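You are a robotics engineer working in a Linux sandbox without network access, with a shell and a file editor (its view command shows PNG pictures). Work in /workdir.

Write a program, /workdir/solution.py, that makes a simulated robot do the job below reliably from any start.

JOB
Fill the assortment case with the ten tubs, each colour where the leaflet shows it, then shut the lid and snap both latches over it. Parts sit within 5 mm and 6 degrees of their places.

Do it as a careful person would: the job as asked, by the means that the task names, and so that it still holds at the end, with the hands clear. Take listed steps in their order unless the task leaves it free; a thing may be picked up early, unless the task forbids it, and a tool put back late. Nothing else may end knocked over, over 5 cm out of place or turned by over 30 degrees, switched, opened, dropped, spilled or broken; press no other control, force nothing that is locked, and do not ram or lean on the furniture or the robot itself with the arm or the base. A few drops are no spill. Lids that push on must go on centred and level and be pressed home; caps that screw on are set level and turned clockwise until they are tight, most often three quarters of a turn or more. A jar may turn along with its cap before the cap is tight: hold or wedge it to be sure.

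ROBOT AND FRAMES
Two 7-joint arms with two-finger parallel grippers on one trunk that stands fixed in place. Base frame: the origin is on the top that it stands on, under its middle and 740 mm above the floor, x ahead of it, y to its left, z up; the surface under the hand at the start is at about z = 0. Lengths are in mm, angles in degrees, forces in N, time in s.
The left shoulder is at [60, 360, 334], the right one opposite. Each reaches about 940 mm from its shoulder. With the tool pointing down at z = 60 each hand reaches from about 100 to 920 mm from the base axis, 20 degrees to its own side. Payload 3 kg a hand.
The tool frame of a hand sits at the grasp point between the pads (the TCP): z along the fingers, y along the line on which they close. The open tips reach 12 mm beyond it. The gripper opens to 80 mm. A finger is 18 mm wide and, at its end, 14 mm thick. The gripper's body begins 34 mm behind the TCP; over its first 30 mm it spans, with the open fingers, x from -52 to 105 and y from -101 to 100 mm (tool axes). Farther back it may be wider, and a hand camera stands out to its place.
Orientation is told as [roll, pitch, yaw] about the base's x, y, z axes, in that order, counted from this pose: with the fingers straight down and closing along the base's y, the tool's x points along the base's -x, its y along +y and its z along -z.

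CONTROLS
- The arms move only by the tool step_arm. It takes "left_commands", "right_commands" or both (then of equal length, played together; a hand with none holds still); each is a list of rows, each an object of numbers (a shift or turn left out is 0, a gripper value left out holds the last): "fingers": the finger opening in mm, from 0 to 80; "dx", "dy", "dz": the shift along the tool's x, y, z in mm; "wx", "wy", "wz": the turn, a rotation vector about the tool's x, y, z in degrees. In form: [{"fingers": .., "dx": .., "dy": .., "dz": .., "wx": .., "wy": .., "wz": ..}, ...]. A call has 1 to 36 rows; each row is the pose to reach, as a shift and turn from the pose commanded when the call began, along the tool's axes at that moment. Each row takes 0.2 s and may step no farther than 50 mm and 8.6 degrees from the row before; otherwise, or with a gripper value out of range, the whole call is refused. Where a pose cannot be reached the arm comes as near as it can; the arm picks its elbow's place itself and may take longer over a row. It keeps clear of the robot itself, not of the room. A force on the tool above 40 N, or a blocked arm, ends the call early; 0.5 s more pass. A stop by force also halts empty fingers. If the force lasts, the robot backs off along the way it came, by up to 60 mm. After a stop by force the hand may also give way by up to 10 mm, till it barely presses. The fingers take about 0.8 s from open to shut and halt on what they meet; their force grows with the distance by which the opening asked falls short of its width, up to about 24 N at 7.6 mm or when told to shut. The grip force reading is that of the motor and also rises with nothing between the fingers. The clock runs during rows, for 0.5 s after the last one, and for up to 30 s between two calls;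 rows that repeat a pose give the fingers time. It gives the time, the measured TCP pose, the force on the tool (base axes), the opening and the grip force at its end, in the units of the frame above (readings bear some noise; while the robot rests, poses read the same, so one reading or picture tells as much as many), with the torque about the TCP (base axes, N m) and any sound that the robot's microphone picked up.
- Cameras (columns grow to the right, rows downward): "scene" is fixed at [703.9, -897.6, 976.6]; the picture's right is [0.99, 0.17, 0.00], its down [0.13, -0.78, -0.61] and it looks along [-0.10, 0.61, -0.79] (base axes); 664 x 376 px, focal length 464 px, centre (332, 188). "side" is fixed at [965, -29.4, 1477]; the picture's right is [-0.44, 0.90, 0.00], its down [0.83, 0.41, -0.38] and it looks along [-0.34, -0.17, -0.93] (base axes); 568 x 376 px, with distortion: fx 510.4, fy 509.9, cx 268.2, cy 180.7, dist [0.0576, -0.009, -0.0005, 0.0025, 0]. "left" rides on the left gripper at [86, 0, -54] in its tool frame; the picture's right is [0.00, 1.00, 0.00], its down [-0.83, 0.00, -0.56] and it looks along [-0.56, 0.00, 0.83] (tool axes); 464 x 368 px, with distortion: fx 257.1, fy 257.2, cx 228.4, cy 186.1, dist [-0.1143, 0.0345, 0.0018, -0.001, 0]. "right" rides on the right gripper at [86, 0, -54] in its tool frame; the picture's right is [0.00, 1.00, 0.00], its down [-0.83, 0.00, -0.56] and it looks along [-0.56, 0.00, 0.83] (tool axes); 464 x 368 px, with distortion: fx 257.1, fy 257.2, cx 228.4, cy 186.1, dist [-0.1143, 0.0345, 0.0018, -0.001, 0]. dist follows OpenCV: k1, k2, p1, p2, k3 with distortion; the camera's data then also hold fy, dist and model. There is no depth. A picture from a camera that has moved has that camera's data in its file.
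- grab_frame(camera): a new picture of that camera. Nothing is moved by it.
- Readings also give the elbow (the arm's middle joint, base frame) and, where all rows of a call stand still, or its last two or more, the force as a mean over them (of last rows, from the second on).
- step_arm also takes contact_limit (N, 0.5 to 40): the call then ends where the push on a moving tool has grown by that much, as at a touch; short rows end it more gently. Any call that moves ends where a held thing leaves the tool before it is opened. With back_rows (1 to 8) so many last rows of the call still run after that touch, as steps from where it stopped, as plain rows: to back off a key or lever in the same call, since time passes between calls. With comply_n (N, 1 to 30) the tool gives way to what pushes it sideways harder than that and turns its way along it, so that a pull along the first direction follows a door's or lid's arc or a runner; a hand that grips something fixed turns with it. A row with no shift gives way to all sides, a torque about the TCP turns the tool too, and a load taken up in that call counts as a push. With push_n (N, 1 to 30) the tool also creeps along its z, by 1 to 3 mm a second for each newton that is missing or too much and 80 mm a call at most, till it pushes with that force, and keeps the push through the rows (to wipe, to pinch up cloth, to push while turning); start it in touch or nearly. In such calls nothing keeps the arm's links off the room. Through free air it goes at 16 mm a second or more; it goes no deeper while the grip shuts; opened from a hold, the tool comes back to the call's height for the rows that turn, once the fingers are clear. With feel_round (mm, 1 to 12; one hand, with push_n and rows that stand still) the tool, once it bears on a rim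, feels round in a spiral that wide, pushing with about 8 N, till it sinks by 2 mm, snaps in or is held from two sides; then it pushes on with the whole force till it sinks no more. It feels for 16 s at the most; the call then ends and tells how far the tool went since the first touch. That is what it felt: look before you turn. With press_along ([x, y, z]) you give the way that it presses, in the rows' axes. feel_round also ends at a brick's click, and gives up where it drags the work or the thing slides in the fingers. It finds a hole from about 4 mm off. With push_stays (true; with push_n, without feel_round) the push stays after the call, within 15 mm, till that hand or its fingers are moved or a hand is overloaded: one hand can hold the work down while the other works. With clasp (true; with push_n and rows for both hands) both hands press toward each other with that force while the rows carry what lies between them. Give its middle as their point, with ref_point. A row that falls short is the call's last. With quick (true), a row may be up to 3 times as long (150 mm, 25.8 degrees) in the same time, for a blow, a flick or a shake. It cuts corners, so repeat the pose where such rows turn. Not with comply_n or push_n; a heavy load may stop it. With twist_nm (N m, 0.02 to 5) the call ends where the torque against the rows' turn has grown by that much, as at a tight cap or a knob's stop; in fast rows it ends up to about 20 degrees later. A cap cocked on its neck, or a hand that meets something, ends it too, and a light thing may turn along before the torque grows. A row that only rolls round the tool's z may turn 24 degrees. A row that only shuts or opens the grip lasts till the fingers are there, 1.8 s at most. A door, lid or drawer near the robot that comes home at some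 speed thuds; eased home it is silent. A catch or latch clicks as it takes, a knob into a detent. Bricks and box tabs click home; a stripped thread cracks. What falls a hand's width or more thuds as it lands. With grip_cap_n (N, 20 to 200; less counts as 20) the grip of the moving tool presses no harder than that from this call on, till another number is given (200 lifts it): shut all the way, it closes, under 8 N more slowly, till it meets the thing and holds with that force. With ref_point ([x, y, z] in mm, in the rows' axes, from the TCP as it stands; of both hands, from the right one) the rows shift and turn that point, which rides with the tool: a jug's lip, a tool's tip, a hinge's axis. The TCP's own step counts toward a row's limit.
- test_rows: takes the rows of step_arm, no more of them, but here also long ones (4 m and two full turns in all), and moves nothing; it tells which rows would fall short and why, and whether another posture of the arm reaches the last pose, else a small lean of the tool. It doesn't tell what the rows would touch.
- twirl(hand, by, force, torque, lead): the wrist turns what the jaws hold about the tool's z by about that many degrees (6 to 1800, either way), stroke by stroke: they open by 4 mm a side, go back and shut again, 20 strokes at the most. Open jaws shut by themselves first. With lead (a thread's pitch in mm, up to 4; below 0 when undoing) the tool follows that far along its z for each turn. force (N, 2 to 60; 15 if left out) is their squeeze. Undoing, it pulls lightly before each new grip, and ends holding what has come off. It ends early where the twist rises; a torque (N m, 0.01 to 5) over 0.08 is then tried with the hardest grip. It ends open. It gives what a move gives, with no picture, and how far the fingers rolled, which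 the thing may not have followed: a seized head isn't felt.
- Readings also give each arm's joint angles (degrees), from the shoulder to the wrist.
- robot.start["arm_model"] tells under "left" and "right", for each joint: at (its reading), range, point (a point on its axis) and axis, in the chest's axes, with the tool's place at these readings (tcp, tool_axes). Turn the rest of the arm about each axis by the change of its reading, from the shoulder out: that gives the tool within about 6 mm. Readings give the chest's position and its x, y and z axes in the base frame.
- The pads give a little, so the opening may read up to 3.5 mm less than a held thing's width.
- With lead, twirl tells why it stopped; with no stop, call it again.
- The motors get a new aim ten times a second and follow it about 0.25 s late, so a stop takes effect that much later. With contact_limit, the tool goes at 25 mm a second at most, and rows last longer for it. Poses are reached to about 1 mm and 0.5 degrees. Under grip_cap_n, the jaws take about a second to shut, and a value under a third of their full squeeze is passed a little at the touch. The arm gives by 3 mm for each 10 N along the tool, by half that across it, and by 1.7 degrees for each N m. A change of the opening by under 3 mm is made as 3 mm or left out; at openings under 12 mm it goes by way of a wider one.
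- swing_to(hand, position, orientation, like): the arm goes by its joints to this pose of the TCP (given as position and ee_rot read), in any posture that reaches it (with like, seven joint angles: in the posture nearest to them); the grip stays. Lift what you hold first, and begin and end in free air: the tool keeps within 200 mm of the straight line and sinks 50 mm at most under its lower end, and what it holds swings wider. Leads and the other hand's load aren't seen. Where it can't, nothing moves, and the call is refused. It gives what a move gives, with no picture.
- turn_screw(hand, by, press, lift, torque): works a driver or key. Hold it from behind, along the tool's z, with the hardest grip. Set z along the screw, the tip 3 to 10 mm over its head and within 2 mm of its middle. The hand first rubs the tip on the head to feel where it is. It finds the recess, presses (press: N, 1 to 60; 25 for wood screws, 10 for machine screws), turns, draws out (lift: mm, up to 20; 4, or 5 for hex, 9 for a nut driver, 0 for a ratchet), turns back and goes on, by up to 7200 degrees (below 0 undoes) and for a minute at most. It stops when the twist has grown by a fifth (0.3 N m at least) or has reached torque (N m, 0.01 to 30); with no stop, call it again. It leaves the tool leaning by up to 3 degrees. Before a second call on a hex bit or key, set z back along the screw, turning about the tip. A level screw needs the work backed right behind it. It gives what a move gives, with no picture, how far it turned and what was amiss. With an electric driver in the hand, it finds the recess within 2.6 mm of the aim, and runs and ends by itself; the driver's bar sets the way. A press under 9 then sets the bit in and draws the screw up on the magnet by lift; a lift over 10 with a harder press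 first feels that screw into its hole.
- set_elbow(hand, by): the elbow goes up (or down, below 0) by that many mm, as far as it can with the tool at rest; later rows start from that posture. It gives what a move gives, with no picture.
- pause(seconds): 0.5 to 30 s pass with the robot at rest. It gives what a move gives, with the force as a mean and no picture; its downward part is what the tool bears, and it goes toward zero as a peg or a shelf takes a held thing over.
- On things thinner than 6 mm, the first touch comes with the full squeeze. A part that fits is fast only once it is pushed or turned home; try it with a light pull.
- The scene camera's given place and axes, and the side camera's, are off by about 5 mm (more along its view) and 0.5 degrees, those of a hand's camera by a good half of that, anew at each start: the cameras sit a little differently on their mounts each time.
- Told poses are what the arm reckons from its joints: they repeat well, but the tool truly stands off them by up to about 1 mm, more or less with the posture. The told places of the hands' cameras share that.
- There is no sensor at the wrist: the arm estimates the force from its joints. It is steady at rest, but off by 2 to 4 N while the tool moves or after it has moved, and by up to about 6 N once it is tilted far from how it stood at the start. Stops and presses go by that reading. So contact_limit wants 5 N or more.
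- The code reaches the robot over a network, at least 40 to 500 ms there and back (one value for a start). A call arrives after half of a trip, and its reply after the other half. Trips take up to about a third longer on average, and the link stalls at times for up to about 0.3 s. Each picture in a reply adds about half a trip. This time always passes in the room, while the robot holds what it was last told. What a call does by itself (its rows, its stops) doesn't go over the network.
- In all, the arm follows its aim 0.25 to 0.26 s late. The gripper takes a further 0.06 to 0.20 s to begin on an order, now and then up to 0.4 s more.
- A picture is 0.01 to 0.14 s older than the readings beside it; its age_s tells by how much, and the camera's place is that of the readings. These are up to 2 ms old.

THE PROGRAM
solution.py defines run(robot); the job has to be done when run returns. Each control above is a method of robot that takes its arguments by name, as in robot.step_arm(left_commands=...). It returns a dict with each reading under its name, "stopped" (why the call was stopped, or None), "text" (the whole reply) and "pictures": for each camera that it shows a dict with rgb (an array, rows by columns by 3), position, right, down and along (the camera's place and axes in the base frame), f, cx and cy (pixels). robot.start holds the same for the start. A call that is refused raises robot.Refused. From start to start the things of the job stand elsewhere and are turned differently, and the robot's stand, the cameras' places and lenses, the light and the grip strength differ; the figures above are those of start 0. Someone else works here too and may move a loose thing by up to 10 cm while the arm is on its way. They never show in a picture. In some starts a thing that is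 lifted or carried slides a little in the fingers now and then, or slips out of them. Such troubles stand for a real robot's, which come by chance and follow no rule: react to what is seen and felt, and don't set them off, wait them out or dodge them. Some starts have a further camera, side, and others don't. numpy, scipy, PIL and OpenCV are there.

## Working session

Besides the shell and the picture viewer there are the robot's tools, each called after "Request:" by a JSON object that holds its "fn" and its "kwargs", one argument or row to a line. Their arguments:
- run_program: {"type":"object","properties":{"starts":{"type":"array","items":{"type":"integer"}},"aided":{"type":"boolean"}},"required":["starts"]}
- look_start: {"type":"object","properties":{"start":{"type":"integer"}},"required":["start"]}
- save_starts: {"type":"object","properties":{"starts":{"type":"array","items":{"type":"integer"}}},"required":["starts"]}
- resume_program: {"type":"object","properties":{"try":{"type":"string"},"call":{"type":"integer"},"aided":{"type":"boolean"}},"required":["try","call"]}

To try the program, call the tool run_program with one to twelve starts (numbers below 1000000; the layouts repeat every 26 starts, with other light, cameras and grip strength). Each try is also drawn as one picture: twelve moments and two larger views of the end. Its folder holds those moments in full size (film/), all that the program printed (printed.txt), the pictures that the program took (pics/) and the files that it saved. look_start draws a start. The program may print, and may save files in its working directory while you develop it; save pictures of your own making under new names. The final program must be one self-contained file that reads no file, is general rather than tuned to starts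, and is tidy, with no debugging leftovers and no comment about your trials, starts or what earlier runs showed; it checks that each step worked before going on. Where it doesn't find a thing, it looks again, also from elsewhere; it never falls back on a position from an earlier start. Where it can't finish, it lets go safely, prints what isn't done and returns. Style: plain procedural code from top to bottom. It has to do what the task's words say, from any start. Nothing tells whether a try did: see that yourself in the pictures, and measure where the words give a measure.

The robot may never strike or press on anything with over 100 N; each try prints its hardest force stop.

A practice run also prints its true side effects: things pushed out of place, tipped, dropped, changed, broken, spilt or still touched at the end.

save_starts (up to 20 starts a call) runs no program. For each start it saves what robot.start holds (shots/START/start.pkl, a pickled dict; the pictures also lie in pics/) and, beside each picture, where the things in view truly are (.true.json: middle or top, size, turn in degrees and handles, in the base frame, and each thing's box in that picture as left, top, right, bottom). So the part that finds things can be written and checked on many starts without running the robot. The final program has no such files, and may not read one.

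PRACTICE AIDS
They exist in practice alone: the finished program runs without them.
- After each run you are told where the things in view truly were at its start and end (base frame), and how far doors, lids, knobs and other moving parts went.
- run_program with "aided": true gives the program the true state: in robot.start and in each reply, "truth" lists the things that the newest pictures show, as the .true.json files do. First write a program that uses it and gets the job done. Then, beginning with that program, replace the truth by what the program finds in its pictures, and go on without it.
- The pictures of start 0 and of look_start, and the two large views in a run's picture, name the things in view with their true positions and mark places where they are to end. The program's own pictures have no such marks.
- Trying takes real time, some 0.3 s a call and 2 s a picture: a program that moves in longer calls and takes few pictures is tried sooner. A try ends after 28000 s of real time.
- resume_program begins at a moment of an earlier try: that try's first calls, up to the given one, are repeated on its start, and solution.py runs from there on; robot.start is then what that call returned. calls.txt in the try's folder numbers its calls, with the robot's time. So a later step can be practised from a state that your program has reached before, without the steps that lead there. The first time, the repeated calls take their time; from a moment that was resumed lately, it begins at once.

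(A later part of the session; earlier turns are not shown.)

Request:
{"fn": "run_program", "kwargs": {
  "starts": [61,62,63,64,65,66,67,68,69,70,71,72],
  "aided": true
}}

```text
start 61: the program ran to its end; ended at 676 s after 413 calls; force stops 0; side effects: none; picture: runs/030_start61/film.png
truly, at the start (base frame, mm): assortment case middle [450.0, -218.0, 26.0], turned -68.0 degrees; red tub middle [430.0, -409.0, 34.0], turned -52.0 degrees; yellow tub middle [537.0, -555.0, 34.0], turned 125.0 degrees; yellow tub middle [484.0, 134.0, 34.0], turned 1.0 degrees; green tub middle [541.0, -421.0, 34.0], turned 86.0 degrees; white tub middle [418.0, 95.0, 34.0], turned 91.0 degrees; orange tub middle [422.0, -545.0, 34.0], turned 90.0 degrees; blue tub middle [440.0, -651.0, 22.0], turned 6.0 degrees; green tub middle [528.0, -24.0, 34.0], turned -59.0 degrees; blue tub middle [419.0, -22.0, 34.0], turned 91.0 degrees; red tub middle [513.0, 63.0, 34.0], turned 89.0 degrees; case lid middle [528.0, -186.0, 113.0], turned to 108.0 degrees (shut 0.0, open 108.0); right tub board middle [467.0, 51.0, 6.0], turned 91.0 degrees; right case latch middle [408.0, -315.0, 35.0], turned to 65.0 degrees (shut 0.0, open 65.0); left case latch middle [352.0, -176.0, 35.0], turned to 65.0 degrees (shut 0.0, open 65.0); left tub board middle [470.0, -500.0, 6.0], turned 90.0 degrees
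truly, at the end (base frame, mm): assortment case middle [451.0, -218.0, 26.0], turned -68.0 degrees; red tub middle [518.0, -302.0, 28.0], turned -68.0 degrees; yellow tub middle [420.0, -209.0, 28.0], turned 112.0 degrees; yellow tub middle [405.0, -171.0, 28.0], turned -68.0 degrees; green tub middle [436.0, -246.0, 28.0], turned 112.0 degrees; white tub middle [458.0, -303.0, 28.0], turned -68.0 degrees; orange tub middle [450.0, -131.0, 28.0], turned -68.0 degrees; blue tub middle [503.0, -263.0, 28.0], turned 113.0 degrees; green tub middle [487.0, -226.0, 28.0], turned 112.0 degrees; blue tub middle [472.0, -188.0, 28.0], turned 112.0 degrees; red tub middle [389.0, -131.0, 28.0], turned 112.0 degrees; blue cloth middle [464.0, 482.0, 20.0], its own corners [[459.0, 362.0, 1.0], [421.0, 474.0, 3.0], [542.0, 540.0, 1.0], [520.0, 415.0, 1.0]], 29% lying open; left tub board middle [470.0, -500.0, 6.0], turned 90.0 degrees
truly, parts that move: case lid turns from 0 (shut) to 108 (open) degrees: 108 at the start, -0 to 108 on the way, -0 at the end; right case latch turns from 0 (shut) to 65 (open) degrees: 65 at the start, -0 to 65 on the way, -0 at the end; left case latch turns from 0 (shut) to 65 (open) degrees: 65 at the start, -0 to 65 on the way, -0 at the end
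Done: ten tubs seated, the lid shut and both latches snapped.

start 62: the program ran to its end; ended at 672 s after 399 calls; force stops 1, the hardest at 66 N; side effects: none; picture: runs/030_start62/film.png
truly, at the start (base frame, mm): assortment case middle [504.0, -149.0, 26.0], turned 95.0 degrees; red tub middle [462.0, -396.0, 34.0], turned -90.0 degrees; yellow tub middle [568.0, -450.0, 34.0], turned 90.0 degrees; yellow tub middle [540.0, 196.0, 34.0], turned 97.0 degrees; green tub middle [541.0, -351.0, 34.0], turned 42.0 degrees; white tub middle [439.0, 120.0, 34.0], turned -164.0 degrees; orange tub middle [457.0, -497.0, 34.0], turned 81.0 degrees; blue tub middle [551.0, -529.0, 34.0], turned -177.0 degrees; green tub middle [598.0, 47.0, 34.0], turned 39.0 degrees; blue tub middle [463.0, 41.0, 34.0], turned 97.0 degrees; red tub middle [549.0, 124.0, 34.0], turned 97.0 degrees; case lid middle [420.0, -156.0, 113.0], turned to 108.0 degrees (shut 0.0, open 108.0); left tub board middle [520.0, -450.0, 6.0], turned 90.0 degrees; right case latch middle [572.0, -68.0, 35.0], turned to 65.0 degrees (shut 0.0, open 65.0); right tub board middle [502.0, 118.0, 6.0], turned 97.0 degrees; assortment leaflet middle [262.0, 101.0, 133.0], turned 92.0 degrees
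truly, at the end (base frame, mm): assortment case middle [502.0, -149.0, 26.0], turned 95.0 degrees; red tub middle [536.0, -250.0, 28.0], turned -85.0 degrees; yellow tub middle [532.0, -209.0, 28.0], turned 94.0 degrees; yellow tub middle [530.0, -169.0, 28.0], turned 95.0 degrees; green tub middle [471.0, -133.0, 28.0], turned 95.0 degrees; white tub middle [521.0, -65.0, 28.0], turned -85.0 degrees; orange tub middle [478.0, -234.0, 28.0], turned 94.0 degrees; blue tub middle [474.0, -173.0, 28.0], turned -85.0 degrees; green tub middle [527.0, -128.0, 28.0], turned 95.0 degrees; blue tub middle [466.0, -91.0, 28.0], turned 95.0 degrees; red tub middle [463.0, -49.0, 28.0], turned 94.0 degrees; blue cloth middle [514.0, 532.0, 20.0], its own corners [[509.0, 412.0, 1.0], [471.0, 524.0, 3.0], [592.0, 590.0, 1.0], [570.0, 465.0, 1.0]], 29% lying open; left tub board middle [520.0, -450.0, 6.0], turned 90.0 degrees
truly, parts that move: case lid turns from 0 (shut) to 108 (open) degrees: 108 at the start, -0 to 108 on the way, -0 at the end; right case latch turns from 0 (shut) to 65 (open) degrees: 65 at the start, -0 to 65 on the way, -0 at the end; left case latch turns from 0 (shut) to 65 (open) degrees: 65 at the start, -0 to 65 on the way, -0 at the end
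Done: ten tubs seated, the lid shut and both latches snapped.

start 63: the program ran to its end; ended at 754 s after 420 calls; force stops 0; side effects: none; picture: runs/030_start63/film.png
truly, at the start (base frame, mm): assortment case middle [480.0, -182.0, 26.0], turned 84.0 degrees; red tub middle [501.0, -370.0, 34.0], turned 157.0 degrees; yellow tub middle [564.0, -468.0, 34.0], turned 88.0 degrees; yellow tub middle [568.0, 172.0, 34.0], turned 90.0 degrees; green tub middle [648.0, -398.0, 19.0], turned 169.0 degrees; white tub middle [431.0, 124.0, 34.0], turned -142.0 degrees; orange tub middle [467.0, -510.0, 34.0], turned 88.0 degrees; blue tub middle [559.0, -563.0, 34.0], turned 73.0 degrees; green tub middle [431.0, 252.0, 19.0], turned 106.0 degrees; blue tub middle [520.0, 2.0, 34.0], turned 20.0 degrees; red tub middle [555.0, 108.0, 34.0], turned -167.0 degrees; case lid middle [397.0, -173.0, 113.0], turned to 108.0 degrees (shut 0.0, open 108.0); right case latch middle [562.0, -114.0, 35.0], turned to 65.0 degrees (shut 0.0, open 65.0); left tub board middle [516.0, -467.0, 6.0], turned 88.0 degrees; right tub board middle [520.0, 100.0, 6.0], turned 90.0 degrees; left case latch middle [548.0, -263.0, 35.0], turned to 65.0 degrees (shut 0.0, open 65.0)
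truly, at the end (base frame, mm): assortment case middle [478.0, -181.0, 26.0], turned 84.0 degrees; red tub middle [491.0, -286.0, 28.0], turned 84.0 degrees; yellow tub middle [497.0, -245.0, 28.0], turned 85.0 degrees; yellow tub middle [501.0, -205.0, 28.0], turned 85.0 degrees; green tub middle [505.0, -164.0, 28.0], turned -95.0 degrees; white tub middle [510.0, -102.0, 28.0], turned -95.0 degrees; orange tub middle [438.0, -260.0, 28.0], turned 84.0 degrees; blue tub middle [446.0, -199.0, 28.0], turned 85.0 degrees; green tub middle [450.0, -157.0, 28.0], turned 85.0 degrees; blue tub middle [453.0, -117.0, 28.0], turned 84.0 degrees; red tub middle [457.0, -76.0, 28.0], turned -95.0 degrees; blue cloth middle [514.0, 532.0, 20.0], its own corners [[509.0, 412.0, 1.0], [471.0, 524.0, 3.0], [592.0, 590.0, 1.0], [570.0, 465.0, 1.0]], 29% lying open; left tub board middle [516.0, -467.0, 6.0], turned 88.0 degrees
truly, parts that move: case lid turns from 0 (shut) to 108 (open) degrees: 108 at the start, -0 to 108 on the way, -0 at the end; right case latch turns from 0 (shut) to 65 (open) degrees: 65 at the start, -0 to 65 on the way, -0 at the end; left case latch turns from 0 (shut) to 65 (open) degrees: 65 at the start, -0 to 65 on the way, -0 at the end
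Done: ten tubs seated, the lid shut and both latches snapped.

start 64: the program ran to its end; ended at 729 s after 518 calls; force stops 0; side effects: none; picture: runs/030_start64/film.png
truly, at the start (base frame, mm): assortment case middle [490.0, -174.0, 26.0], turned 90.0 degrees; red tub middle [611.0, -313.0, 22.0], turned -167.0 degrees; yellow tub middle [578.0, -517.0, 34.0], turned 75.0 degrees; yellow tub middle [532.0, 181.0, 34.0], turned -132.0 degrees; green tub middle [477.0, -330.0, 28.0], turned 90.0 degrees; white tub middle [440.0, 138.0, 34.0], turned -37.0 degrees; orange tub middle [510.0, -609.0, 22.0], turned -11.0 degrees; blue tub middle [452.0, -462.0, 34.0], turned -23.0 degrees; green tub middle [580.0, 14.0, 34.0], turned -138.0 degrees; blue tub middle [493.0, 16.0, 34.0], turned 18.0 degrees; red tub middle [557.0, 88.0, 34.0], turned 96.0 degrees; right case latch middle [565.0, -99.0, 35.0], turned to 65.0 degrees (shut 0.0, open 65.0); case lid middle [406.0, -174.0, 113.0], turned to 108.0 degrees (shut 0.0, open 108.0); left case latch middle [565.0, -249.0, 35.0], turned to 65.0 degrees (shut 0.0, open 65.0); left tub board middle [520.0, -450.0, 6.0], turned 90.0 degrees; right tub board middle [510.0, 83.0, 6.0], turned 96.0 degrees
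truly, at the end (base frame, mm): assortment case middle [489.0, -175.0, 26.0], turned 90.0 degrees; red tub middle [513.0, -279.0, 28.0], turned -90.0 degrees; yellow tub middle [514.0, -238.0, 28.0], turned 90.0 degrees; yellow tub middle [513.0, -197.0, 28.0], turned -90.0 degrees; green tub middle [460.0, -155.0, 28.0], turned 90.0 degrees; white tub middle [514.0, -95.0, 28.0], turned -90.0 degrees; orange tub middle [458.0, -258.0, 28.0], turned 90.0 degrees; blue tub middle [458.0, -197.0, 28.0], turned 90.0 degrees; green tub middle [514.0, -156.0, 28.0], turned -90.0 degrees; blue tub middle [459.0, -115.0, 28.0], turned 90.0 degrees; red tub middle [459.0, -73.0, 28.0], turned 89.0 degrees; blue cloth middle [514.0, 532.0, 20.0], its own corners [[509.0, 412.0, 1.0], [471.0, 524.0, 3.0], [592.0, 590.0, 1.0], [570.0, 465.0, 1.0]], 29% lying open; left tub board middle [520.0, -450.0, 6.0], turned 90.0 degrees
truly, parts that move: right case latch turns from 0 (shut) to 65 (open) degrees: 65 at the start, -0 to 65 on the way, -0 at the end; case lid turns from 0 (shut) to 108 (open) degrees: 108 at the start, -0 to 108 on the way, -0 at the end; left case latch turns from 0 (shut) to 65 (open) degrees: 65 at the start, -0 to 65 on the way, -0 at the end
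Done: ten tubs seated, the lid shut and both latches snapped.

start 65: the program ran to its end; ended at 669 s after 381 calls; force stops 0; side effects: none; picture: runs/030_start65/film.png
truly, at the start (base frame, mm): assortment case middle [469.0, -180.0, 26.0], turned 100.0 degrees; red tub middle [433.0, -396.0, 34.0], turned -136.0 degrees; yellow tub middle [518.0, -450.0, 34.0], turned 90.0 degrees; yellow tub middle [519.0, 194.0, 34.0], turned 50.0 degrees; green tub middle [503.0, -364.0, 34.0], turned 4.0 degrees; white tub middle [381.0, 131.0, 34.0], turned -49.0 degrees; orange tub middle [460.0, -596.0, 22.0], turned -165.0 degrees; blue tub middle [432.0, -479.0, 34.0], turned -170.0 degrees; green tub middle [518.0, 28.0, 34.0], turned 90.0 degrees; blue tub middle [419.0, 3.0, 34.0], turned 173.0 degrees; red tub middle [518.0, 100.0, 34.0], turned 90.0 degrees; right case latch middle [529.0, -93.0, 35.0], turned to 65.0 degrees (shut 0.0, open 65.0); case lid middle [386.0, -195.0, 113.0], turned to 108.0 degrees (shut 0.0, open 108.0); left tub board middle [470.0, -450.0, 6.0], turned 90.0 degrees; left case latch middle [556.0, -240.0, 35.0], turned to 65.0 degrees (shut 0.0, open 65.0); right tub board middle [470.0, 100.0, 6.0], turned 90.0 degrees
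truly, at the end (base frame, mm): assortment case middle [468.0, -180.0, 26.0], turned 100.0 degrees; red tub middle [509.0, -277.0, 28.0], turned 101.0 degrees; yellow tub middle [504.0, -237.0, 28.0], turned 99.0 degrees; yellow tub middle [496.0, -196.0, 28.0], turned -79.0 degrees; green tub middle [433.0, -166.0, 28.0], turned 100.0 degrees; white tub middle [479.0, -96.0, 28.0], turned -79.0 degrees; orange tub middle [451.0, -267.0, 28.0], turned 99.0 degrees; blue tub middle [440.0, -206.0, 28.0], turned -80.0 degrees; green tub middle [487.0, -156.0, 28.0], turned 100.0 degrees; blue tub middle [426.0, -125.0, 28.0], turned 100.0 degrees; red tub middle [421.0, -84.0, 28.0], turned 102.0 degrees; blue cloth middle [464.0, 532.0, 20.0], its own corners [[459.0, 412.0, 1.0], [421.0, 524.0, 3.0], [542.0, 590.0, 1.0], [520.0, 465.0, 1.0]], 29% lying open; left tub board middle [470.0, -450.0, 6.0], turned 90.0 degrees
truly, parts that move: right case latch turns from 0 (shut) to 65 (open) degrees: 65 at the start, -0 to 65 on the way, -0 at the end; case lid turns from 0 (shut) to 108 (open) degrees: 108 at the start, -0 to 108 on the way, -0 at the end; left case latch turns from 0 (shut) to 65 (open) degrees: 65 at the start, -0 to 65 on the way, -0 at the end
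Done: ten tubs seated, the lid shut and both latches snapped.

start 66: the program ran to its end; ended at 697 s after 447 calls; force stops 3, the hardest at 76 N; side effects: none; picture: runs/030_start66/film.png
truly, at the start (base frame, mm): assortment case middle [433.0, -234.0, 26.0], turned 86.0 degrees; red tub middle [554.0, -353.0, 22.0], turned -71.0 degrees; yellow tub middle [502.0, -513.0, 34.0], turned 93.0 degrees; yellow tub middle [488.0, 171.0, 30.0], turned -173.0 degrees; green tub middle [485.0, -457.0, 34.0], turned -96.0 degrees; white tub middle [383.0, 86.0, 34.0], turned 49.0 degrees; orange tub middle [422.0, -545.0, 34.0], turned 90.0 degrees; blue tub middle [523.0, -643.0, 22.0], turned -156.0 degrees; green tub middle [518.0, -22.0, 34.0], turned 90.0 degrees; blue tub middle [423.0, -72.0, 27.0], turned -91.0 degrees; red tub middle [478.0, 49.0, 34.0], turned -126.0 degrees; right case latch middle [513.0, -164.0, 35.0], turned to 65.0 degrees (shut 0.0, open 65.0); right tub board middle [470.0, 50.0, 6.0], turned 90.0 degrees; case lid middle [349.0, -228.0, 113.0], turned to 108.0 degrees (shut 0.0, open 108.0); left case latch middle [503.0, -313.0, 35.0], turned to 65.0 degrees (shut 0.0, open 65.0); left tub board middle [470.0, -500.0, 6.0], turned 90.0 degrees
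truly, at the end (base frame, mm): assortment case middle [432.0, -234.0, 26.0], turned 87.0 degrees; red tub middle [451.0, -338.0, 28.0], turned -93.0 degrees; yellow tub middle [452.0, -296.0, 28.0], turned 86.0 degrees; yellow tub middle [456.0, -255.0, 28.0], turned -93.0 degrees; green tub middle [403.0, -210.0, 28.0], turned -93.0 degrees; white tub middle [461.0, -153.0, 28.0], turned 87.0 degrees; orange tub middle [395.0, -314.0, 28.0], turned 86.0 degrees; blue tub middle [400.0, -251.0, 28.0], turned -93.0 degrees; green tub middle [458.0, -215.0, 28.0], turned 87.0 degrees; blue tub middle [405.0, -169.0, 28.0], turned -93.0 degrees; red tub middle [407.0, -129.0, 28.0], turned -93.0 degrees; blue cloth middle [464.0, 482.0, 20.0], its own corners [[459.0, 362.0, 1.0], [421.0, 474.0, 3.0], [542.0, 540.0, 1.0], [520.0, 415.0, 1.0]], 29% lying open; left tub board middle [470.0, -500.0, 6.0], turned 90.0 degrees
truly, parts that move: right case latch turns from 0 (shut) to 65 (open) degrees: 65 at the start, -0 to 65 on the way, -0 at the end; case lid turns from 0 (shut) to 108 (open) degrees: 108 at the start, -0 to 108 on the way, -0 at the end; left case latch turns from 0 (shut) to 65 (open) degrees: 65 at the start, 0 to 65 on the way, -0 at the end
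Done: ten tubs seated, the lid shut and both latches snapped.

start 67: the program ran to its end; ended at 858 s after 519 calls; force stops 0; side effects: none; picture: runs/030_start67/film.png
truly, at the start (base frame, mm): assortment case middle [506.0, -167.0, 26.0], turned 15.0 degrees; red tub middle [469.0, -383.0, 34.0], turned 93.0 degrees; yellow tub middle [548.0, -421.0, 34.0], turned 133.0 degrees; yellow tub middle [543.0, 197.0, 34.0], turned 67.0 degrees; green tub middle [614.0, -305.0, 19.0], turned 70.0 degrees; white tub middle [443.0, 135.0, 34.0], turned 86.0 degrees; orange tub middle [458.0, -540.0, 34.0], turned -17.0 degrees; blue tub middle [588.0, -521.0, 34.0], turned -74.0 degrees; green tub middle [580.0, 30.0, 34.0], turned 101.0 degrees; blue tub middle [492.0, 41.0, 34.0], turned 7.0 degrees; red tub middle [567.0, 101.0, 34.0], turned 101.0 degrees; case lid middle [484.0, -86.0, 113.0], turned to 108.0 degrees (shut 0.0, open 108.0); right tub board middle [519.0, 92.0, 6.0], turned 101.0 degrees; left tub board middle [520.0, -453.0, 6.0], turned 93.0 degrees; left case latch middle [453.0, -259.0, 35.0], turned to 65.0 degrees (shut 0.0, open 65.0); right case latch middle [598.0, -220.0, 35.0], turned to 65.0 degrees (shut 0.0, open 65.0)
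truly, at the end (base frame, mm): assortment case middle [505.0, -166.0, 26.0], turned 15.0 degrees; red tub middle [414.0, -218.0, 28.0], turned -165.0 degrees; yellow tub middle [452.0, -206.0, 28.0], turned -164.0 degrees; yellow tub middle [491.0, -196.0, 28.0], turned 15.0 degrees; green tub middle [532.0, -184.0, 28.0], turned -165.0 degrees; white tub middle [591.0, -167.0, 28.0], turned 15.0 degrees; orange tub middle [420.0, -158.0, 28.0], turned 16.0 degrees; blue tub middle [479.0, -140.0, 28.0], turned 16.0 degrees; green tub middle [518.0, -131.0, 28.0], turned 15.0 degrees; blue tub middle [556.0, -119.0, 28.0], turned -165.0 degrees; red tub middle [597.0, -109.0, 28.0], turned -165.0 degrees; blue cloth middle [514.0, 532.0, 20.0], its own corners [[509.0, 412.0, 1.0], [471.0, 524.0, 3.0], [592.0, 590.0, 1.0], [570.0, 465.0, 1.0]], 29% lying open; left tub board middle [520.0, -453.0, 6.0], turned 93.0 degrees
truly, parts that move: case lid turns from 0 (shut) to 108 (open) degrees: 108 at the start, -0 to 108 on the way, -0 at the end; left case latch turns from 0 (shut) to 65 (open) degrees: 65 at the start, -0 to 65 on the way, -0 at the end; right case latch turns from 0 (shut) to 65 (open) degrees: 65 at the start, -0 to 65 on the way, -0 at the end
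Done: ten tubs seated, the lid shut and both latches snapped.

start 68: the program ran to its end; ended at 693 s after 447 calls; force stops 0; side effects: none; picture: runs/030_start68/film.png
truly, at the start (base frame, mm): assortment case middle [459.0, -211.0, 26.0], turned 168.0 degrees; red tub middle [558.0, -370.0, 22.0], turned -99.0 degrees; yellow tub middle [459.0, -645.0, 22.0], turned -110.0 degrees; yellow tub middle [518.0, 122.0, 34.0], turned 90.0 degrees; green tub middle [518.0, -428.0, 34.0], turned 90.0 degrees; white tub middle [393.0, 119.0, 34.0], turned 44.0 degrees; orange tub middle [439.0, -465.0, 34.0], turned -84.0 degrees; blue tub middle [526.0, -545.0, 34.0], turned 148.0 degrees; green tub middle [522.0, -44.0, 34.0], turned -110.0 degrees; blue tub middle [412.0, -3.0, 34.0], turned 90.0 degrees; red tub middle [518.0, 50.0, 34.0], turned 90.0 degrees; left case latch middle [549.0, -153.0, 35.0], turned to 65.0 degrees (shut 0.0, open 65.0); case lid middle [441.0, -293.0, 113.0], turned to 108.0 degrees (shut 0.0, open 108.0); left tub board middle [470.0, -500.0, 6.0], turned 90.0 degrees; right case latch middle [402.0, -121.0, 35.0], turned to 65.0 degrees (shut 0.0, open 65.0); right tub board middle [470.0, 50.0, 6.0], turned 90.0 degrees
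truly, at the end (base frame, mm): assortment case middle [459.0, -211.0, 26.0], turned 168.0 degrees; red tub middle [566.0, -208.0, 28.0], turned -12.0 degrees; yellow tub middle [525.0, -200.0, 28.0], turned -12.0 degrees; yellow tub middle [485.0, -190.0, 28.0], turned 167.0 degrees; green tub middle [434.0, -237.0, 28.0], turned 167.0 degrees; white tub middle [384.0, -170.0, 30.0], turned -14.0 degrees; orange tub middle [533.0, -259.0, 28.0], turned -13.0 degrees; blue tub middle [473.0, -246.0, 28.0], turned 167.0 degrees; green tub middle [445.0, -183.0, 28.0], turned 167.0 degrees; blue tub middle [394.0, -228.0, 28.0], turned 168.0 degrees; red tub middle [354.0, -219.0, 28.0], turned 168.0 degrees; blue cloth middle [464.0, 482.0, 20.0], its own corners [[459.0, 362.0, 1.0], [421.0, 474.0, 3.0], [542.0, 540.0, 1.0], [520.0, 415.0, 1.0]], 29% lying open; left tub board middle [470.0, -500.0, 6.0], turned 90.0 degrees
truly, parts that move: left case latch turns from 0 (shut) to 65 (open) degrees: 65 at the start, 65 to 65 on the way, 65 at the end; case lid turns from 0 (shut) to 108 (open) degrees: 108 at the start, 2.5 to 108 on the way, 2.7 at the end; right case latch turns from 0 (shut) to 65 (open) degrees: 65 at the start, 65 to 65 on the way, 65 at the end
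Not done: the lid isn't shut and the latches are open.

start 69: the program ran to its end; ended at 870 s after 458 calls; force stops 1, the hardest at 40 N; side effects: none; picture: runs/030_start69/film.png
truly, at the start (base frame, mm): assortment case middle [498.0, -145.0, 26.0], turned 1.0 degrees; red tub middle [476.0, -338.0, 34.0], turned 85.0 degrees; yellow tub middle [556.0, -510.0, 34.0], turned -119.0 degrees; yellow tub middle [500.0, 191.0, 34.0], turned 30.0 degrees; green tub middle [615.0, -290.0, 28.0], turned 163.0 degrees; white tub middle [431.0, 107.0, 34.0], turned 5.0 degrees; orange tub middle [450.0, -480.0, 34.0], turned 146.0 degrees; blue tub middle [565.0, -618.0, 22.0], turned -63.0 degrees; green tub middle [563.0, 43.0, 34.0], turned 94.0 degrees; blue tub middle [468.0, 37.0, 34.0], turned 94.0 degrees; red tub middle [559.0, 115.0, 34.0], turned 94.0 degrees; case lid middle [497.0, -60.0, 113.0], turned to 108.0 degrees (shut 0.0, open 108.0); left tub board middle [518.0, -413.0, 6.0], turned 85.0 degrees; right tub board middle [511.0, 112.0, 6.0], turned 94.0 degrees; left case latch middle [424.0, -220.0, 35.0], turned to 65.0 degrees (shut 0.0, open 65.0); right case latch middle [574.0, -219.0, 35.0], turned to 65.0 degrees (shut 0.0, open 65.0)
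truly, at the end (base frame, mm): assortment case middle [498.0, -144.0, 26.0], turned 0.0 degrees; red tub middle [396.0, -171.0, 28.0], turned -180.0 degrees; yellow tub middle [479.0, -169.0, 28.0], turned 0.0 degrees; yellow tub middle [437.0, -170.0, 28.0], turned 0.0 degrees; green tub middle [519.0, -169.0, 28.0], turned 180.0 degrees; white tub middle [580.0, -169.0, 28.0], turned 0.0 degrees; orange tub middle [416.0, -114.0, 28.0], turned -178.0 degrees; blue tub middle [560.0, -112.0, 28.0], turned 0.0 degrees; green tub middle [519.0, -112.0, 28.0], turned -179.0 degrees; blue tub middle [478.0, -113.0, 28.0], turned 180.0 degrees; red tub middle [601.0, -112.0, 28.0], turned 180.0 degrees; blue cloth middle [514.0, 532.0, 20.0], its own corners [[509.0, 412.0, 1.0], [471.0, 524.0, 3.0], [592.0, 590.0, 1.0], [570.0, 465.0, 1.0]], 29% lying open
truly, parts that move: case lid turns from 0 (shut) to 108 (open) degrees: 108 at the start, -0 to 108 on the way, -0 at the end; left case latch turns from 0 (shut) to 65 (open) degrees: 65 at the start, -0 to 65 on the way, -0 at the end; right case latch turns from 0 (shut) to 65 (open) degrees: 65 at the start, -0 to 65 on the way, -0 at the end
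Done: ten tubs seated, the lid shut and both latches snapped.

start 70: the program ran to its end; ended at 582 s after 400 calls; force stops 0; side effects: none; picture: runs/030_start70/film.png
truly, at the start (base frame, mm): assortment case middle [494.0, -174.0, 26.0], turned 91.0 degrees; red tub middle [464.0, -368.0, 34.0], turned 90.0 degrees; yellow tub middle [560.0, -440.0, 34.0], turned 90.0 degrees; yellow tub middle [553.0, 194.0, 34.0], turned 126.0 degrees; green tub middle [560.0, -368.0, 34.0], turned 90.0 degrees; white tub middle [453.0, 180.0, 34.0], turned 134.0 degrees; orange tub middle [451.0, -454.0, 34.0], turned -169.0 degrees; blue tub middle [569.0, -577.0, 22.0], turned -167.0 degrees; green tub middle [568.0, 28.0, 34.0], turned 90.0 degrees; blue tub middle [477.0, 9.0, 34.0], turned 55.0 degrees; red tub middle [568.0, 100.0, 34.0], turned 90.0 degrees; left tub board middle [512.0, -440.0, 6.0], turned 90.0 degrees; right case latch middle [568.0, -97.0, 35.0], turned to 65.0 degrees (shut 0.0, open 65.0); right tub board middle [520.0, 100.0, 6.0], turned 90.0 degrees; case lid middle [409.0, -175.0, 113.0], turned to 108.0 degrees (shut 0.0, open 108.0); left case latch middle [570.0, -247.0, 35.0], turned to 65.0 degrees (shut 0.0, open 65.0)
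truly, at the end (base frame, mm): assortment case middle [495.0, -174.0, 26.0], turned 90.0 degrees; red tub middle [522.0, -277.0, 28.0], turned 90.0 degrees; yellow tub middle [521.0, -236.0, 28.0], turned 91.0 degrees; yellow tub middle [521.0, -196.0, 28.0], turned 90.0 degrees; green tub middle [465.0, -153.0, 28.0], turned 91.0 degrees; white tub middle [520.0, -93.0, 28.0], turned 90.0 degrees; orange tub middle [464.0, -257.0, 28.0], turned -89.0 degrees; blue tub middle [465.0, -194.0, 28.0], turned -87.0 degrees; green tub middle [521.0, -155.0, 28.0], turned 91.0 degrees; blue tub middle [464.0, -113.0, 28.0], turned 91.0 degrees; red tub middle [463.0, -73.0, 28.0], turned 91.0 degrees; blue cloth middle [514.0, 532.0, 20.0], its own corners [[509.0, 412.0, 1.0], [471.0, 524.0, 3.0], [592.0, 590.0, 1.0], [570.0, 465.0, 1.0]], 29% lying open; left tub board middle [512.0, -440.0, 6.0], turned 90.0 degrees
truly, parts that move: right case latch turns from 0 (shut) to 65 (open) degrees: 65 at the start, -0 to 65 on the way, -0 at the end; case lid turns from 0 (shut) to 108 (open) degrees: 108 at the start, -0 to 108 on the way, -0 at the end; left case latch turns from 0 (shut) to 65 (open) degrees: 65 at the start, -0 to 65 on the way, -0 at the end
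Done: ten tubs seated, the lid shut and both latches snapped.

start 71: the program ran to its end; ended at 710 s after 422 calls; force stops 0; side effects: none; picture: runs/030_start71/film.png
truly, at the start (base frame, mm): assortment case middle [483.0, -228.0, 26.0], turned -47.0 degrees; red tub middle [493.0, -451.0, 34.0], turned 128.0 degrees; yellow tub middle [577.0, -522.0, 34.0], turned -106.0 degrees; yellow tub middle [561.0, 158.0, 34.0], turned 120.0 degrees; green tub middle [568.0, -428.0, 34.0], turned 90.0 degrees; white tub middle [473.0, 98.0, 34.0], turned 92.0 degrees; orange tub middle [465.0, -621.0, 31.0], turned -52.0 degrees; blue tub middle [558.0, -596.0, 34.0], turned 36.0 degrees; green tub middle [572.0, -17.0, 34.0], turned 92.0 degrees; blue tub middle [493.0, -31.0, 34.0], turned 119.0 degrees; red tub middle [545.0, 62.0, 34.0], turned -92.0 degrees; case lid middle [544.0, -170.0, 113.0], turned to 108.0 degrees (shut 0.0, open 108.0); right case latch middle [480.0, -334.0, 35.0], turned to 65.0 degrees (shut 0.0, open 65.0); right tub board middle [522.0, 54.0, 6.0], turned 92.0 degrees; left case latch middle [377.0, -225.0, 35.0], turned to 65.0 degrees (shut 0.0, open 65.0); left tub board middle [520.0, -500.0, 6.0], turned 90.0 degrees
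truly, at the end (base frame, mm): assortment case middle [484.0, -227.0, 26.0], turned -47.0 degrees; red tub middle [577.0, -281.0, 28.0], turned 131.0 degrees; yellow tub middle [452.0, -230.0, 28.0], turned -47.0 degrees; yellow tub middle [424.0, -200.0, 28.0], turned 133.0 degrees; green tub middle [480.0, -260.0, 28.0], turned 133.0 degrees; white tub middle [522.0, -305.0, 28.0], turned 132.0 degrees; orange tub middle [451.0, -146.0, 28.0], turned -47.0 degrees; blue tub middle [548.0, -252.0, 28.0], turned -48.0 degrees; green tub middle [520.0, -222.0, 28.0], turned 133.0 degrees; blue tub middle [493.0, -190.0, 28.0], turned -46.0 degrees; red tub middle [397.0, -168.0, 28.0], turned -48.0 degrees; blue cloth middle [514.0, 482.0, 20.0], its own corners [[509.0, 362.0, 1.0], [471.0, 474.0, 3.0], [592.0, 540.0, 1.0], [570.0, 415.0, 1.0]], 29% lying open; left tub board middle [520.0, -500.0, 6.0], turned 90.0 degrees
truly, parts that move: case lid turns from 0 (shut) to 108 (open) degrees: 108 at the start, -0 to 108 on the way, -0 at the end; right case latch turns from 0 (shut) to 65 (open) degrees: 65 at the start, -0 to 65 on the way, -0 at the end; left case latch turns from 0 (shut) to 65 (open) degrees: 65 at the start, -0 to 65 on the way, -0 at the end
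Done: ten tubs seated, the lid shut and both latches snapped.

start 72: the program ran to its end; ended at 612 s after 416 calls; force stops 2, the hardest at 50 N; side effects: none; picture: runs/030_start72/film.png
truly, at the start (base frame, mm): assortment case middle [522.0, -154.0, 26.0], turned 93.0 degrees; red tub middle [483.0, -352.0, 34.0], turned 7.0 degrees; yellow tub middle [568.0, -450.0, 34.0], turned 90.0 degrees; yellow tub middle [563.0, 202.0, 34.0], turned -141.0 degrees; green tub middle [609.0, -361.0, 34.0], turned -16.0 degrees; white tub middle [462.0, 108.0, 34.0], turned 159.0 degrees; orange tub middle [453.0, -454.0, 34.0], turned 92.0 degrees; blue tub middle [501.0, -593.0, 22.0], turned 41.0 degrees; green tub middle [568.0, 28.0, 34.0], turned 90.0 degrees; blue tub middle [480.0, 20.0, 34.0], turned -96.0 degrees; red tub middle [568.0, 100.0, 34.0], turned 90.0 degrees; right case latch middle [593.0, -74.0, 35.0], turned to 65.0 degrees (shut 0.0, open 65.0); case lid middle [438.0, -159.0, 113.0], turned to 108.0 degrees (shut 0.0, open 108.0); left case latch middle [602.0, -224.0, 35.0], turned to 65.0 degrees (shut 0.0, open 65.0); right tub board middle [520.0, 100.0, 6.0], turned 90.0 degrees; left tub board middle [520.0, -450.0, 6.0], turned 90.0 degrees
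truly, at the end (base frame, mm): assortment case middle [519.0, -156.0, 26.0], turned 93.0 degrees; red tub middle [551.0, -257.0, 28.0], turned 93.0 degrees; yellow tub middle [548.0, -217.0, 28.0], turned 93.0 degrees; yellow tub middle [546.0, -176.0, 28.0], turned -87.0 degrees; green tub middle [544.0, -134.0, 28.0], turned 93.0 degrees; white tub middle [539.0, -73.0, 28.0], turned 93.0 degrees; orange tub middle [493.0, -240.0, 28.0], turned 93.0 degrees; blue tub middle [491.0, -179.0, 28.0], turned 93.0 degrees; green tub middle [488.0, -137.0, 28.0], turned 93.0 degrees; blue tub middle [486.0, -97.0, 28.0], turned -87.0 degrees; red tub middle [483.0, -55.0, 28.0], turned 94.0 degrees; blue cloth middle [514.0, 532.0, 20.0], its own corners [[509.0, 412.0, 1.0], [471.0, 524.0, 3.0], [592.0, 590.0, 1.0], [570.0, 465.0, 1.0]], 29% lying open; left tub board middle [520.0, -450.0, 6.0], turned 90.0 degrees
truly, parts that move: right case latch turns from 0 (shut) to 65 (open) degrees: 65 at the start, -0 to 65 on the way, -0 at the end; case lid turns from 0 (shut) to 108 (open) degrees: 108 at the start, -0 to 108 on the way, -0 at the end; left case latch turns from 0 (shut) to 65 (open) degrees: 65 at the start, -0 to 65 on the way, -0 at the end
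Done: ten tubs seated, the lid shut and both latches snapped.
```

```bash
cd /workdir; for s in 62 66 69 72; do echo "== $s"; grep -B4 -A2 "passed its limit" runs/030_start$s/log.txt | grep -v "^--" | sed -E 's/ +/ /g' | cut -c1-140; done; echo == 68; grep -E "white|lid|press|all_seated|thud" runs/030_start68/log.txt | sed -E 's/ +/ /g' | cut -c1-130; grep -c "heard thud.* w4[789]" runs/030_*/log.txt | tr '\n' ' ' | sed 's/runs.030_start//g; s/.log.txt//g'
```

```text
== 62
 373 618s lid_height = 54.3
 374 619s shut_lid = True
 377 624s locate_case = True q0.83 case [ 500.8 -149.2] 95.4 err[0.1 0.5] 0.4
 380 632s feel = left 0.5 F[-1.9 0. 0.6]
 384 639s STOP stopped in row 2 (right hand): force passed its limit at 66
 384 639s heard click right w60.8 g1.6 F[2.0, 0.6, -0.9]
 385 642s pinch_latch = True right
== 66
 412 630s lid_height = 54.3
 413 631s shut_lid = True
 416 635s locate_case = True q0.89 case [ 431.4 -232.8] 86.4 err[ 1.1 -1. ] 0.4
 419 643s feel = left 0.3 F[ 1.3 0.3 -0.8]
 422 648s STOP stopped in row 2 (right hand): force passed its limit at 46
 423 651s pinch_latch = False right
 426 655s locate_case = True q0.85 case [ 430.6 -233. ] 86.3 err[ 0.8 -0.2] 0.3
 429 662s feel = left 0.3 F[ 0.4 -0.7 0.6]
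 432 667s STOP stopped in row 4 (right hand): force passed its limit at 49
 432 667s heard click right w67.3 g0.1 F[1.5, -0.2, 3.4]
 433 671s pinch_latch = True right
 433 671s snap_latch = True
 436 674s locate_case = True q0.58 case [ 430.9 -232.5] 86.2 err[ 1.3 -0.5] 0.2
 439 681s feel = left 0.7 F[2.4 0. 1. ]
 443 688s STOP stopped in row 2 (right hand): force passed its limit at 76
 443 688s heard click right w61.1 g1.2 F[3.2, -0.4, 0.8]
 444 692s pinch_latch = True right
== 69
 72 132s feel = left 0.6 F[ 0.4 -0.4 0.5] low16
 74 136s put_in = True
 78 140s locate_case = True q0.88 case [ 497.5 -142.3] 0.7 err[-0.5 -0. ] -0.3
 78 140s seat_error = 2.4 orange q0.90 top[2.1 1.1 0.3] true[ 1.8 0.3 -0. ] z28 tilt0
 82 149s STOP stopped in row 7 (right hand): force passed its limit at 40
 82 151s feel = left 6.2 F[-0.5 -0.7 -0.1]
 85 156s press_home = True
== 72
 391 564s lid_height = 54.7
 392 565s shut_lid = True
 395 569s locate_case = True q0.45 case [ 519.8 -157.3] 93.1 err[-1.1 0.6] 0.1
 398 576s feel = left 0.3 F[4.3 0. 0.6]
 402 582s STOP stopped in row 2 (right hand): force passed its limit at 47
 402 582s heard click right w61.1 g0.6 F[4.7, 1.3, -0.1]
 403 586s pinch_latch = True right
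 403 586s snap_latch = True
 406 589s locate_case = True q0.72 case [ 518.2 -157.3] 92.5 err[-1.2 0.2] 0.5
 409 596s feel = left 0.5 F[ 3. -0.5 -0.4]
 413 603s STOP stopped in row 2 (right hand): force passed its limit at 50
 413 603s heard click right w60.6 g1.6 F[4.1, 0.7, 0.4]
 414 606s pinch_latch = True right
== 68
 86 136s find_held = m371 slid[ 2.1 -0.2 -0.7] 5deg
 94 147s move_tub white [392.9 118.8 33.7] tilt1 err[-0.1 -0.2 -0.3] tilt0 right cost12 w55 at[ 0. 0. 17.] -> [ 82. -28.]
 98 155s find_again = q0.99 moved[0.5 0.8] white [393.2 119.1 33.9] tilt0 err[ 0.2 0.1 -0.1] tilt0
 117 181s seat_error = 3.0 white q0.95 top[-1.4 1.8 1.8] true[-0.9 3.2 2. ] z30 tilt5
 123 191s press_home = False
 127 194s seat_error = 3.6 white q0.94 top[-0. 0.3 1.9] true[0.7 1.3 2. ] z30 tilt5
 133 203s press_home = False
 137 205s seat_error = 3.3 white q0.94 top[-0.5 0.1 2. ] true[0.3 1.2 2. ] z30 tilt5
 146 216s search_near = missing [] white [ 384.6 -170.4 30. ] tilt5 err[ 0.6 -0.4 0. ] tilt5
 150 226s seat_error = 1.6 white q0.87 top[ 0.6 0. -0.7] true[0.6 1.2 2. ] z30 tilt5
 168 255s find_held = m288 slid[-2.6 0.5 -4.9] 5deg
 182 280s press_home = True
 224 351s find_held = m217 slid[ 0.3 -0.2 -0.7] 0deg
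 264 405s press_home = True
 356 544s press_home = True
 428 654s seat_error = 4.1 white q1.00 top[0.3 0.1 1.4] true[0.8 1.9 2. ] z30 tilt5
 428 654s all_seated = True
 440 682s lid_height = 60.3
 443 686s lid_height = 59.9
 444 688s shut_lid = False
61:0 62:1 63:0 64:0 65:0 66:0 67:0 68:0 69:0 70:0 71:0 72:1 
```

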